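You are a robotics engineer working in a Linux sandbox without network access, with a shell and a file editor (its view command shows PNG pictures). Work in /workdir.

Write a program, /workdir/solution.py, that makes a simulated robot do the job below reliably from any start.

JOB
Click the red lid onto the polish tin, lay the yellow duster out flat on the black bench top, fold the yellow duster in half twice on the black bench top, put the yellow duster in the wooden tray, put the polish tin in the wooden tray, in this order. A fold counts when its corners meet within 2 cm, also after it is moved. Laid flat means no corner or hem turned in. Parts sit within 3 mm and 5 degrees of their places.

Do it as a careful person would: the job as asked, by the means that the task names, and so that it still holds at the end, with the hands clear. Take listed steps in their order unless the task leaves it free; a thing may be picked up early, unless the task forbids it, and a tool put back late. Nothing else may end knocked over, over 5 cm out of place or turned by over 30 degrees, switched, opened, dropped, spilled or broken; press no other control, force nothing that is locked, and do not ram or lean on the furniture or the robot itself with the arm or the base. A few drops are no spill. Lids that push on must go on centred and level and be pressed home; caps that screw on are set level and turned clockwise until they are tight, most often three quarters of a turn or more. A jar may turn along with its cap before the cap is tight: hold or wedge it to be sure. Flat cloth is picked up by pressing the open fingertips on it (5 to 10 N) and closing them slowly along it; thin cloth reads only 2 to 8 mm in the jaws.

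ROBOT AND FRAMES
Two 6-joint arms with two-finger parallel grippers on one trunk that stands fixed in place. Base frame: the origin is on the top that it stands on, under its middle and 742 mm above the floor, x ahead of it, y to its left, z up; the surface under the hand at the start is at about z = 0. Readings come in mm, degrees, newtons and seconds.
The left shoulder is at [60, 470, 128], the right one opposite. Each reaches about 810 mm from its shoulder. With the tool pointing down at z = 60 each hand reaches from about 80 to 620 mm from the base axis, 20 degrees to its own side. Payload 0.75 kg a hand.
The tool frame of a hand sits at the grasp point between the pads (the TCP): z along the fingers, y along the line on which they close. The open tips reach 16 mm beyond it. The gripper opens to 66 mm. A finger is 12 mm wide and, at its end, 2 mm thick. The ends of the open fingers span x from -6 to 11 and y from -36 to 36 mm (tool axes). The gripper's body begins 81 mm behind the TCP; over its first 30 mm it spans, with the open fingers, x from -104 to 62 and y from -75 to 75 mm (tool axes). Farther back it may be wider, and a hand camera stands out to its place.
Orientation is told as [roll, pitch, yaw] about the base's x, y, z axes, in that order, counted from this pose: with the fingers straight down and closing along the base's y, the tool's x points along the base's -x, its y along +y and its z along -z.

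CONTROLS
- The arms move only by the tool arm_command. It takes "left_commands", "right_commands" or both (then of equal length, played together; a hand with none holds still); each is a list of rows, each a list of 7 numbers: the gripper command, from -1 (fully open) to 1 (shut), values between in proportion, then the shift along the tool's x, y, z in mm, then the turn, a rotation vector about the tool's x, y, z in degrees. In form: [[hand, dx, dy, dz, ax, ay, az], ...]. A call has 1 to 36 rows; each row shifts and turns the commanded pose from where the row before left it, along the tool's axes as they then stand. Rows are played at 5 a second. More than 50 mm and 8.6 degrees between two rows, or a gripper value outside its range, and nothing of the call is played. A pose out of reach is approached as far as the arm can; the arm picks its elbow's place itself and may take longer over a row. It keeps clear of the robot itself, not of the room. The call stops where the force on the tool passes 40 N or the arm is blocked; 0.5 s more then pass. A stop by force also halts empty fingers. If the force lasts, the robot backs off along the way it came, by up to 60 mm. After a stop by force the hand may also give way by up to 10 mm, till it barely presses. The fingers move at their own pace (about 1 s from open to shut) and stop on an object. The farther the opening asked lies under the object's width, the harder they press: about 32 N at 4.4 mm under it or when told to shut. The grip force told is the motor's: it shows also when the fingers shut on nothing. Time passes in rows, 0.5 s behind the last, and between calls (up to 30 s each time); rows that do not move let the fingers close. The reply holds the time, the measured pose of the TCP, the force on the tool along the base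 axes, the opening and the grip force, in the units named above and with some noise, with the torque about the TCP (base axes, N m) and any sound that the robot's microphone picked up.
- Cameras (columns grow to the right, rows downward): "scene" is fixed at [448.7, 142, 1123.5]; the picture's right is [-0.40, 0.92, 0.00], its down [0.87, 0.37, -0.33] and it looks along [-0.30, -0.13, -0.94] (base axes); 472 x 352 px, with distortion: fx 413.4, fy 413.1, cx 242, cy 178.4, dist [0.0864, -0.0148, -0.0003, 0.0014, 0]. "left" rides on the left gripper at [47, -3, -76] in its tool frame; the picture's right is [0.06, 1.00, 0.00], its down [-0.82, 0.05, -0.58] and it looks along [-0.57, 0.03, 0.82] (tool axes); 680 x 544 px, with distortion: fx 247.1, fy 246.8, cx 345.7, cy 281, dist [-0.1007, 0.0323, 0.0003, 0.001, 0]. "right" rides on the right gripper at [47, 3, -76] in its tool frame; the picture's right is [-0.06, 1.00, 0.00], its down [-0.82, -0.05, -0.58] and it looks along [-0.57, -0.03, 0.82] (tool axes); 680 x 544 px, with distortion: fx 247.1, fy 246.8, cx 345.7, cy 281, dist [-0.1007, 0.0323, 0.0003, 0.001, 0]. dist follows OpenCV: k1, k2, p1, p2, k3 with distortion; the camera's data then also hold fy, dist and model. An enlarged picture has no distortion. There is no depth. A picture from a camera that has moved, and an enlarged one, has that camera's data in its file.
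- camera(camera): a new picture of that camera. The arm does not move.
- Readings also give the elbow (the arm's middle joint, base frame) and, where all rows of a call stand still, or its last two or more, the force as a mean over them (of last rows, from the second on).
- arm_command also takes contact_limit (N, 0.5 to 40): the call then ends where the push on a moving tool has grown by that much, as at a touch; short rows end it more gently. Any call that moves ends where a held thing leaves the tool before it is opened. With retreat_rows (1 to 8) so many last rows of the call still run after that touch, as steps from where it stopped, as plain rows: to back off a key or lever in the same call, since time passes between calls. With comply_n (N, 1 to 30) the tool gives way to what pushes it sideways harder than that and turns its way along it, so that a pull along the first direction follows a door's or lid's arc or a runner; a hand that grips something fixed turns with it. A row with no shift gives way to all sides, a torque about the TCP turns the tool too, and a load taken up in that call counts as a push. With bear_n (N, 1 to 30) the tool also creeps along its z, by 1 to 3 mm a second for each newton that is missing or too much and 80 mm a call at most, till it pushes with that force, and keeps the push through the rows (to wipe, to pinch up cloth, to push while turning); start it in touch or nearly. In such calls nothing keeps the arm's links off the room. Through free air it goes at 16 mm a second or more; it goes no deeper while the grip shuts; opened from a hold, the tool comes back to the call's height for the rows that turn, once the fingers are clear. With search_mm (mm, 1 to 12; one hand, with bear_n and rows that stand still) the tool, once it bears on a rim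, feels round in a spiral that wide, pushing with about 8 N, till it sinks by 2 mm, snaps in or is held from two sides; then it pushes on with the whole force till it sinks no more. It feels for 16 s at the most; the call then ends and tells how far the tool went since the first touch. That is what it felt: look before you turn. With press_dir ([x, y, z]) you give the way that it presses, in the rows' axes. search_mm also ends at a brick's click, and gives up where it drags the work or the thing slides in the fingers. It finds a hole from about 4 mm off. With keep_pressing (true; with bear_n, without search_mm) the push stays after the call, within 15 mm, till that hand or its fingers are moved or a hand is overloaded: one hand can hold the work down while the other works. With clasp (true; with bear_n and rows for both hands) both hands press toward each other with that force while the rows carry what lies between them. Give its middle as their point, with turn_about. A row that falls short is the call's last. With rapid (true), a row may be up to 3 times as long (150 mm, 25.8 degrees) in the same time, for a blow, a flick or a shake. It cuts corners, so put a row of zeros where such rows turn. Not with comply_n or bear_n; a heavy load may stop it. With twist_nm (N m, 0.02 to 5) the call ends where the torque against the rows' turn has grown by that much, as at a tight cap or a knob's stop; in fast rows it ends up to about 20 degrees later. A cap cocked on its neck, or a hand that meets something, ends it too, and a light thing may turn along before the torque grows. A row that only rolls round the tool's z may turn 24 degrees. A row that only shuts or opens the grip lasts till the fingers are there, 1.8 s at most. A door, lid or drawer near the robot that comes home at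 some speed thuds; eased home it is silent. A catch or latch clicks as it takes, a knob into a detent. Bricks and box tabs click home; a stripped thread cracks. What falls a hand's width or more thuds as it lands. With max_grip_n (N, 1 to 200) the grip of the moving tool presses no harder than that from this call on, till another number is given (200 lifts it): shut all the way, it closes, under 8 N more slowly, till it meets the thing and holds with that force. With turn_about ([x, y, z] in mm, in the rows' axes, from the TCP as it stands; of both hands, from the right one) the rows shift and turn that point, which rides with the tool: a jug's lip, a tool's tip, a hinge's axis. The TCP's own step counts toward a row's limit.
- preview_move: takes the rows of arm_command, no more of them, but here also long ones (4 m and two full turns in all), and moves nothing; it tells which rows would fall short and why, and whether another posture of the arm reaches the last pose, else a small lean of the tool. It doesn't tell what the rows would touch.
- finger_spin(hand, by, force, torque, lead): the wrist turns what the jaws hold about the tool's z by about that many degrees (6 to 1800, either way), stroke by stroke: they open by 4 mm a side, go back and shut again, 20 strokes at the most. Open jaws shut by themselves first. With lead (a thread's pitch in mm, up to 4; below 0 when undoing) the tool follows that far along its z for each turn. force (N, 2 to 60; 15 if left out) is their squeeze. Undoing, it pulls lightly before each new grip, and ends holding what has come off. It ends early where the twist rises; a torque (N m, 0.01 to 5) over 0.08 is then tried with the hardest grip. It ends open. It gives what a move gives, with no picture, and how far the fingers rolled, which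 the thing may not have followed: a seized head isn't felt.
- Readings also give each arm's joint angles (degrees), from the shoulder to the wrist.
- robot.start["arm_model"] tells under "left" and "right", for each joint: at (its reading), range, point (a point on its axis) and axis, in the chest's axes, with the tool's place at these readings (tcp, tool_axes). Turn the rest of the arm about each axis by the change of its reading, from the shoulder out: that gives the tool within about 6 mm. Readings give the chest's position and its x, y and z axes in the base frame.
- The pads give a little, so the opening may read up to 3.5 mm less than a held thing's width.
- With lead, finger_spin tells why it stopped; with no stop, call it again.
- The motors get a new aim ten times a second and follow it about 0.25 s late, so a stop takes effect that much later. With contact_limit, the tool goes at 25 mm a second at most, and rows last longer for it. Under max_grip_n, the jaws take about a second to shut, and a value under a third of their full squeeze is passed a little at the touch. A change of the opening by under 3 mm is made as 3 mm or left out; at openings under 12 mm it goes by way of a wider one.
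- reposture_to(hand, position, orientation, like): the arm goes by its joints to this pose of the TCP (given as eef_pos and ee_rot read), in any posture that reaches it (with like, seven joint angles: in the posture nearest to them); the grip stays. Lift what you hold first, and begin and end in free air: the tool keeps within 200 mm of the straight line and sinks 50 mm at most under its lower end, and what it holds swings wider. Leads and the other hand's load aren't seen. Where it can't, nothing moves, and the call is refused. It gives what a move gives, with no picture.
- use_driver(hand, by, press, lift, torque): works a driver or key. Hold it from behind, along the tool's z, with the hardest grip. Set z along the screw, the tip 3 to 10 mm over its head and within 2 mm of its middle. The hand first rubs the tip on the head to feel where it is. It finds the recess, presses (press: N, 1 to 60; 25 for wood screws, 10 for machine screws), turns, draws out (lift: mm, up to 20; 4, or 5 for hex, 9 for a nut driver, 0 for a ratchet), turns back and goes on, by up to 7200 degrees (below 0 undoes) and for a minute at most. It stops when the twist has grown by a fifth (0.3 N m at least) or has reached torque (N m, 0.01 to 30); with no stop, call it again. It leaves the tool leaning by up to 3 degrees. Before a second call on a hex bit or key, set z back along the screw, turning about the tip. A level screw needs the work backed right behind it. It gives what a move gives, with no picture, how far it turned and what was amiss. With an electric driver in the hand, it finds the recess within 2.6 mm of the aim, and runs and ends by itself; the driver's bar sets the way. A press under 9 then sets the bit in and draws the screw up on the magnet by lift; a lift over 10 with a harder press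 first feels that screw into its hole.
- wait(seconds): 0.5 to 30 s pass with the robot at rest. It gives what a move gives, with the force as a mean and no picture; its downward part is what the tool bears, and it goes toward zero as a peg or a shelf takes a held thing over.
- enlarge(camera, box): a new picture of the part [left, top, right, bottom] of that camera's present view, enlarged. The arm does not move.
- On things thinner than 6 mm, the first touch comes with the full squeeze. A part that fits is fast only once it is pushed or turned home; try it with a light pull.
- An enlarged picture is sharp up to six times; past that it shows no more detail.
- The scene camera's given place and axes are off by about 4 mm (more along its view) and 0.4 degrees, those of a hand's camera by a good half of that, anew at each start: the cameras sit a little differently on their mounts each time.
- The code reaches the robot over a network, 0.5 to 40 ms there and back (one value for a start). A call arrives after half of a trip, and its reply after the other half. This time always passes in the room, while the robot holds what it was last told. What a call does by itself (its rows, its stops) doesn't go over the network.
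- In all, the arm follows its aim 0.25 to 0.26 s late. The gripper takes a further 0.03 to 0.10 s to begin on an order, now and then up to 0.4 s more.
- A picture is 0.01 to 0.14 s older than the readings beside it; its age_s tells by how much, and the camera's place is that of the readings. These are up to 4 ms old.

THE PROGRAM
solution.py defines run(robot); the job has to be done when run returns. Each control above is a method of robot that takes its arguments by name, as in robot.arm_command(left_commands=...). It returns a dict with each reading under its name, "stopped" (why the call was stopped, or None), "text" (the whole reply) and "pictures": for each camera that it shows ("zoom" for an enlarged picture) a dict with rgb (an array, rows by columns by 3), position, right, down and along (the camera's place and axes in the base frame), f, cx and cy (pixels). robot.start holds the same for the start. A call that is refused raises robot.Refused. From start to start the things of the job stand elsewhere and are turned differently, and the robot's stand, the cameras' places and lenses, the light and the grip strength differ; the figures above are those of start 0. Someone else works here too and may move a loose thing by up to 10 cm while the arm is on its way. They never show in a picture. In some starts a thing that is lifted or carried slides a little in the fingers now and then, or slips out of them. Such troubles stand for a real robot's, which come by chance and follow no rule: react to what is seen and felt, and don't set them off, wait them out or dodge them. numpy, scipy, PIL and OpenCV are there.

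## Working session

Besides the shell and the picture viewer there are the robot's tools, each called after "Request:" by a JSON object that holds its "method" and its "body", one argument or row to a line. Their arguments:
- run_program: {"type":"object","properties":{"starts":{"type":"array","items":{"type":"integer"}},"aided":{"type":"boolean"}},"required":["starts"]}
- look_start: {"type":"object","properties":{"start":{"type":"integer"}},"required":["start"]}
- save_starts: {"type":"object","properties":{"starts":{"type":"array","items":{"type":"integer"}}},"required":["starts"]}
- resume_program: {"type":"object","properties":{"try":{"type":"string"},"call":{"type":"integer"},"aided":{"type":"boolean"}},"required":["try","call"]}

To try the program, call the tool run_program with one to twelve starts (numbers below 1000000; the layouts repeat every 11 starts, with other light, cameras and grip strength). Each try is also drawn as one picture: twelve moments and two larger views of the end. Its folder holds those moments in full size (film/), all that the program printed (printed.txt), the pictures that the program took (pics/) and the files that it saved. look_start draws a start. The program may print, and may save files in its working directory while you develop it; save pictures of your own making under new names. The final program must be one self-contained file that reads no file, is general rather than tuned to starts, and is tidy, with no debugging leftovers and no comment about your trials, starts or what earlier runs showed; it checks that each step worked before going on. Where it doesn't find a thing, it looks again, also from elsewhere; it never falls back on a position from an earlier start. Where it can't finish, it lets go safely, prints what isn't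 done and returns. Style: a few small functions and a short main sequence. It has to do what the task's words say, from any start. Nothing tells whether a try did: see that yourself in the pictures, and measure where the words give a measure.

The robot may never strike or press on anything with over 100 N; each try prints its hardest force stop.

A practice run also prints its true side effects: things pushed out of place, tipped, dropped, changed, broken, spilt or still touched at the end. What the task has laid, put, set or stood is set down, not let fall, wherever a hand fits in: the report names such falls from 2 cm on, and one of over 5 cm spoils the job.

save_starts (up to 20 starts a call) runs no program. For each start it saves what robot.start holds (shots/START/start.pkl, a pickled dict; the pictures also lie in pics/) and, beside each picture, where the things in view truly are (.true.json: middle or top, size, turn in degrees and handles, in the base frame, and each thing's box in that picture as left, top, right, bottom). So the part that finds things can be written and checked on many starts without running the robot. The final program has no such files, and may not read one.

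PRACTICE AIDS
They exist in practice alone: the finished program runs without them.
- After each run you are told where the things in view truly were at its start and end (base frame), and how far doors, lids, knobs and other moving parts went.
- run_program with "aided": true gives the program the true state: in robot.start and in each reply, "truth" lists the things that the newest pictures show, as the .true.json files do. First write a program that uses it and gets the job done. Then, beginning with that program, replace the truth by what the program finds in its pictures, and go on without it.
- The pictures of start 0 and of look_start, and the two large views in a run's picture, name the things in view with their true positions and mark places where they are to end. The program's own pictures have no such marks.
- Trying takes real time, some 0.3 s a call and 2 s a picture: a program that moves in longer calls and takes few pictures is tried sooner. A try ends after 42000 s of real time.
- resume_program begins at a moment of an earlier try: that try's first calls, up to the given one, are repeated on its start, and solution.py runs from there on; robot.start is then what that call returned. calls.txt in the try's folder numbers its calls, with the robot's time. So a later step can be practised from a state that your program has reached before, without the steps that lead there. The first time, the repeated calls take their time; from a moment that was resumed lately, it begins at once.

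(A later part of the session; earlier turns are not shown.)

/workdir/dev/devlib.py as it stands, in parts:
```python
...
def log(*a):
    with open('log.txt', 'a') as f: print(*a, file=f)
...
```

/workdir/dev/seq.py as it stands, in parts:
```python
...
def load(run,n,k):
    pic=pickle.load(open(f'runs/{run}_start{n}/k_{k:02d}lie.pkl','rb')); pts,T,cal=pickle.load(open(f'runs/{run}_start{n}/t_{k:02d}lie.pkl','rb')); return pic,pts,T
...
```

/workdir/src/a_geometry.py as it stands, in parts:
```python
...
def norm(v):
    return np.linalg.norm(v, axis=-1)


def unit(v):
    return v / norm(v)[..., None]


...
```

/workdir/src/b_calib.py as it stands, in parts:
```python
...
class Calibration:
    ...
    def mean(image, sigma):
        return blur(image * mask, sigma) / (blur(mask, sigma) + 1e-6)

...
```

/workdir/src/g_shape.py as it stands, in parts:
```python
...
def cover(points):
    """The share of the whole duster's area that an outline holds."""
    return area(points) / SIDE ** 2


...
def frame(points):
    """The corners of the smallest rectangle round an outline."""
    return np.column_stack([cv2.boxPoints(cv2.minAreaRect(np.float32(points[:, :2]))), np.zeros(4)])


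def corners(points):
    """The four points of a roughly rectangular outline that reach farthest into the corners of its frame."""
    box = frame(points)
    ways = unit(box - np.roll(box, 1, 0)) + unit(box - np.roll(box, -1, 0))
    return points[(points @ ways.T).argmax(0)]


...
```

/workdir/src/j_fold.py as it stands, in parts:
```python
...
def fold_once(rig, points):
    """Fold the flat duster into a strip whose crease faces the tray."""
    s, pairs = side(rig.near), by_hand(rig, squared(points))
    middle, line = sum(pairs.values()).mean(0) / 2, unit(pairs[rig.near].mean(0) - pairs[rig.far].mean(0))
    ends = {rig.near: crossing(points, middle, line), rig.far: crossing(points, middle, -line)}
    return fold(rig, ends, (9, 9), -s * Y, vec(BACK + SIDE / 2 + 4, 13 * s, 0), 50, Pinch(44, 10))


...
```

```bash
cd /workdir; cat > dev/o27.py <<'EOF'
import sys; sys.path.insert(0,'dev'); from seq import *
np.set_printoptions(precision=0,suppress=True,linewidth=220)
rows=[]
for d in sorted(glob.glob('runs/0[1-9]*_start*')):
    if not glob.glob(d+'/t_*lie.pkl'): continue
    n=int(d.split('start')[1]); s=np.array([1,1 if n%11==7 else -1,1]); log=open(d+'/log.txt').read(); seen=set()
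    for f in sorted(glob.glob(d+'/t_*lie.pkl')):
        k=int(f.split('t_')[-1][:2])
        try: pts,T,cal=pickle.load(open(f,'rb'))
        except Exception: continue
        if T is None or not .21<cover(pts)<.3: continue
        C=np.array(T['own_corners'])*s; pts=pts*s; D=norm(C[:,None]-C).max()
        if D>50 or tuple(C.round().ravel()) in seen or T['lies_open']>0.3: continue
        seen.add(tuple(C.round().ravel()))
        b=frame(pts); e=[unit(b[1]-b[0]),unit(b[2]-b[1])]; e.sort(key=lambda v:-abs(v[0])); ex,ey=e[0]*np.sign(e[0][0]),e[1]*np.sign(e[1][1])
        q=corners(pts); m=q.mean(0); dg=unit(ex+ey); 
        u,v=(pts-m)@ex,(pts-m)@ey
        wx=np.ptp(u[v>40]); wy=np.ptp(v[u>40]); wx0=np.ptp(u[v<-40]); wy0=np.ptp(v[u<-40])
        rows.append((D,np.ptp(C@ex),np.ptp(C@ey),np.ptp(C[:,2]),np.ptp(u),np.ptp(v),wx,wy,wx0,wy0,np.ptp(pts@dg),cover(pts)*400,m[1]<0,int(d[5:8]),n,k))
r=np.array(rows); r=r[np.argsort(r[:,0])]
print('all sx sy sz | fx fy | wx wy (open side) | wx0 wy0 | diag area% intray'); [print(x) for x in r]
EOF
python3 dev/o27.py
```

```text
Traceback (most recent call last):
  File "/workdir/dev/o27.py", line 8, in <module>
    k=int(f.split('t_')[-1][:2])
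ValueError: invalid literal for int() with base 10: '1l'
```

```bash
cd /workdir; sed -i "s|k=int(f.split('t_')\[-1\]\[:2\])|k=int(re.findall(r't_(\\\\d+)',f)[-1])|" dev/o27.py; python3 dev/o27.py
```

```text
all sx sy sz | fx fy | wx wy (open side) | wx0 wy0 | diag area% intray
[ 11.   8.   7.   7. 159. 160. 158. 160. 155. 156. 203.  98.   0.  41.   6.   9.]
[ 12.   7.   7.   7. 158. 161. 158. 161. 155. 159. 204.  99.   0.  41.   6.   8.]
[ 13.   6.  12.   2. 159. 166. 157. 166. 158. 159. 213. 102.   0.  43. 105.  12.]
[ 13.   7.  12.   3. 158. 167. 157. 167. 158. 160. 214. 102.   0.  43. 105.  13.]
[ 13.   6.  13.   2. 162. 165. 155. 165. 162. 158. 217.  99.   0.  43. 101.  18.]
[ 15.   5.  15.   2. 164. 166. 155. 166. 164. 158. 216. 100.   0.  43. 101.  17.]
[ 16.  13.   5.  11. 162. 160. 160. 159. 158. 159. 217. 101.   0.  34.   6.   3.]
[ 16.  10.  12.   4. 160. 159. 160. 158. 155. 156. 202.  98.   0.  43. 117.  22.]
[ 16.  14.   9.   2. 161. 160. 161. 158. 160. 154. 218. 100.   0.  38.   0.  13.]
[ 16.  10.  15.   2. 161. 162. 158. 161. 160. 161. 213. 102.   0.  38.   0.  12.]
[ 16.  11.  12.   4. 159. 163. 159. 160. 155. 156. 200.  98.   1.  43. 117.  23.]
[ 17.   6.  16.   2. 161. 168. 161. 167. 148. 145. 207.  94.   1.  41.   6.  10.]
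[ 17.  10.  16.   6. 161. 161. 159. 158. 161. 159. 217. 102.   0.  43. 109.  11.]
[ 17.  15.   6.  13. 160. 160. 160. 152. 152. 160. 213.  94.   0.  34.   6.   4.]
[ 17.  17.   7.   2. 160. 160. 160. 160. 159. 156. 220. 100.   0.  38.   3.  12.]
[ 18.  11.  16.   6. 161. 160. 158. 158. 161. 158. 216. 100.   0.  43. 109.  12.]
[ 18.   9.   7.  16. 159. 160. 158. 159. 159. 158. 217. 100.   0.  43. 107.  14.]
[ 18.   9.   7.  16. 158. 161. 157. 160. 158. 158. 216. 100.   0.  43. 107.  15.]
[ 19.   8.  18.   2. 162. 168. 157. 165. 161. 164. 211. 102.   0.  38.   3.  11.]
[ 19.   7.  17.   6. 159. 168. 159. 166. 158. 162. 211. 104.   1.  43. 101.  19.]
[ 21.  11.  18.   8. 160. 164. 153. 164. 160. 156. 211.  98.   0.  43. 108.  17.]
[ 21.  19.  14.   3. 162. 160. 158. 158. 162. 159. 221. 101.   0.  43. 106.  32.]
[ 21.   8.  21.   7. 160. 168. 160. 167. 157. 161. 214. 104.   1.  43. 109.  13.]
[ 21.  13.  16.   6. 167. 164. 167. 164. 134. 150. 193.  91.   1.  43. 117.  24.]
[ 22.  12.  18.   3. 161. 163. 152. 163. 161. 156. 210.  98.   0.  43. 108.  16.]
[ 22.  17.  13.  14. 162. 163. 161. 162. 161. 159. 220. 102.   0.  34.   6.   2.]
[ 22.  20.  14.   2. 162. 159. 158. 158. 162. 159. 221. 101.   0.  43. 106.  31.]
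[ 23.  14.  18.   2. 159. 173. 159. 173. 152. 158. 218. 100.   1.  43. 105.  14.]
[ 24.  10.  21.   8. 164. 166. 164. 166. 160. 157. 216. 103.   0.  43. 102.  22.]
[ 24.  18.  18.   3. 159. 174. 158. 170. 159. 169. 216. 105.   1.  43. 106.  33.]
[ 24.  10.  21.   8. 164. 167. 164. 167. 160. 158. 216. 104.   0.  43. 102.  21.]
[ 24.  23.   8.   0. 172. 160. 164. 157. 163. 156. 232. 101.   0.  35.   3.  11.]
[ 24.  11.  21.   9. 168. 164. 168. 164. 140. 159. 211.  96.   1.  43. 102.  23.]
[ 25.  10.  16.  17. 157. 174. 157. 172. 157. 167. 217. 105.   1.  43. 107.  16.]
[ 25.  14.  11.  18. 160. 161. 160. 161. 157. 156. 217.  99.   0.  37.   6.   2.]
[ 30.  18.  24.   5. 165. 178. 165. 178. 159. 162. 212. 106.   0.  43. 110.  16.]
[ 32.  22.  30.   2. 167. 183. 158. 182. 167. 158. 216. 106.   0.  43. 100.  10.]
[ 33.  17.  29.   4. 155. 180. 155. 180. 145. 157. 213.  98.   1.  43. 108.  18.]
[ 35.  32.  12.  12. 160. 162. 157. 162. 160. 159. 219. 100.   0.  35.   5.  10.]
[ 35.  12.  32.  11. 163. 163. 163. 154. 159. 163. 215. 100.   1.  35.   5.  11.]
[ 39.  14.  33.  14. 165. 172. 165. 172. 149. 163. 212. 103.   1.  35.   5.  12.]
[ 42.  25.  33.   2. 168. 171. 168. 167. 157. 162. 215. 103.   1.  38.   3.  24.]
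[ 42.  23.  35.   2. 165. 170. 165. 165. 156. 157. 213. 101.   1.  38.   3.  13.]
[ 42.  26.  33.   2. 168. 171. 168. 167. 160. 161. 211. 102.   1.  38.   3.  30.]
[ 42.  25.  33.   2. 168. 171. 168. 166. 158. 160. 215. 103.   1.  38.   3.  18.]
[ 42.  26.  33.   2. 171. 171. 171. 167. 161. 161. 213. 104.   1.  38.   3.  34.]
[ 42.  25.  34.   2. 168. 172. 168. 166. 157. 161. 216. 102.   1.  38.   3.  22.]
[ 42.  25.  34.   2. 168. 171. 168. 166. 158. 160. 214. 102.   1.  38.   3.  16.]
[ 42.  27.  33.   2. 168. 171. 168. 167. 160. 161. 216. 104.   1.  38.   3.  32.]
[ 42.  26.  34.   2. 168. 171. 168. 167. 159. 161. 216. 102.   1.  38.   3.  26.]
[ 43.  27.  33.   2. 173. 170. 173. 166. 161. 163. 208. 104.   1.  38.   3.  36.]
[ 43.  26.  34.   2. 168. 171. 168. 167. 159. 161. 215. 102.   1.  38.   3.  28.]
[ 43.  26.  35.   2. 168. 172. 168. 167. 157. 161. 216. 102.   1.  38.   3.  20.]
[ 45.  35.  25.  10. 158. 181. 158. 179. 157. 164. 214. 106.   0.  43. 103.  14.]
[ 46.  27.  39.   3. 283. 187. 174. 187. 283. 183. 307. 115.   1.  38.   0.  14.]
```

```bash
cd /workdir; cat > dev/o28.py <<'EOF'
import sys; sys.path.insert(0,'dev'); from seq import *
np.set_printoptions(precision=0,suppress=True,linewidth=220)
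rows=[]
for run in sys.argv[1:]:
  for d in sorted(glob.glob(f'runs/{run}_start*')):
    n=int(d.split('start')[1]); s=np.array([1,1 if n%11==7 else -1,1])
    for k in re.findall(r'> fold_once.*?duster LIE (\d+)',open(d+'/log.txt').read(),re.S):
        k=int(k); pts,T,cal=pickle.load(open(f'{d}/t_{k:02d}lie.pkl','rb'))
        if T is None or cover(pts)>.6: continue
        C=np.array(T['own_corners'])*s; pts=pts*s; C=C[np.argsort(C[:,0])]
        b=frame(pts); e=[unit(b[1]-b[0]),unit(b[2]-b[1])]; e.sort(key=lambda v:-abs(v[0])); ex,ey=e[0]*np.sign(e[0][0]),e[1]*np.sign(e[1][1])
        m=b.mean(0); u,v=(pts-m)@ex,(pts-m)@ey
        rows.append((max(norm(C[0]-C[1]),norm(C[2]-C[3])),*np.abs(C[0]-C[1]),*np.abs(C[2]-C[3]),np.ptp(u),np.ptp(v),np.ptp(v[u<-120]),np.ptp(v[abs(u)<30]),np.ptp(v[u>120]),np.ptp(u[v>50]),np.ptp(u[v<-50]),cover(pts)*200,n,k))
r=np.array(rows); r=r[np.argsort(r[:,0])]
print('pairs | far dx dy dz | near dx dy dz | L W | W far mid near | L open, crease | area'); [print(x) for x in r]
EOF
python3 dev/o28.py 043 038 035
```

```text
pairs | far dx dy dz | near dx dy dz | L W | W far mid near | L open, crease | area
[  6.   5.   1.   3.   3.   4.   2. 322. 154. 150. 154. 153. 320. 321.  98.   3.  10.]
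[  8.   2.   1.   4.   4.   7.   1. 319. 157. 152. 157. 155. 314. 318.  98. 110.  15.]
[  9.   1.   2.   8.   0.   9.   1. 317. 156. 150. 154. 155. 316. 317.  97.   5.   9.]
[ 11.   1.   7.   1.  10.   4.   0. 321. 158. 158. 157. 156. 318. 321. 100. 105.  11.]
[ 11.   6.   8.   4.   2.   8.   4. 324. 156. 153. 155. 155. 319. 322.  99. 104.  30.]
[ 11.   3.   8.   4.   4.  10.   2. 320. 156. 156. 155. 155. 317. 320.  99. 109.  10.]
[ 12.   2.   5.   0.   6.  10.   1. 321. 157. 156. 156. 157. 317. 320. 100. 100.   9.]
[ 12.   2.   4.   7.   1.  12.   0. 320. 155. 151. 153. 153. 314. 319.  97.   3.  10.]
[ 12.   5.  11.   0.   2.   7.   0. 320. 160. 158. 158. 157. 317. 320. 100. 117.  21.]
[ 12.   1.  11.   5.   7.   6.   0. 319. 158. 157. 158. 156. 315. 319. 100. 106.  30.]
[ 12.   1.   1.   7.   1.   5.  11. 320. 160. 157. 159. 158. 317. 320. 101. 107.  13.]
[ 13.  10.   4.   0.   2.  13.   2. 319. 157. 156. 155. 154. 317. 318.  98. 101.  16.]
[ 13.   6.   3.   0.   9.   8.   6. 321. 158. 156. 157. 155. 321. 320. 101. 105.  32.]
[ 15.   4.   8.   2.   5.  14.   0. 320. 156. 152. 154. 155. 312. 320.  98.   0.  11.]
[ 16.   2.   2.   1.   2.  16.   0. 323. 159. 155. 158. 158. 316. 323. 100. 102.  20.]
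[ 18.   3.   6.   0.   8.  14.   7. 320. 159. 157. 158. 157. 320. 318. 100. 106.  15.]
[ 19.  17.   8.   2.   1.  10.   0. 321. 156. 156. 156. 156. 317. 320.  99. 103.  13.]
[ 21.   0.  21.   1.   5.   6.   0. 321. 155. 151. 155. 152. 314. 318.  97. 108.  15.]
[ 27.   1.   3.   2.  12.  24.   5. 319. 160. 156. 159. 156. 313. 317.  99. 103.  25.]
[ 29.   4.   4.   1.  21.  20.   4. 319. 157. 151. 156. 153. 318. 319.  98.  10.  11.]
```

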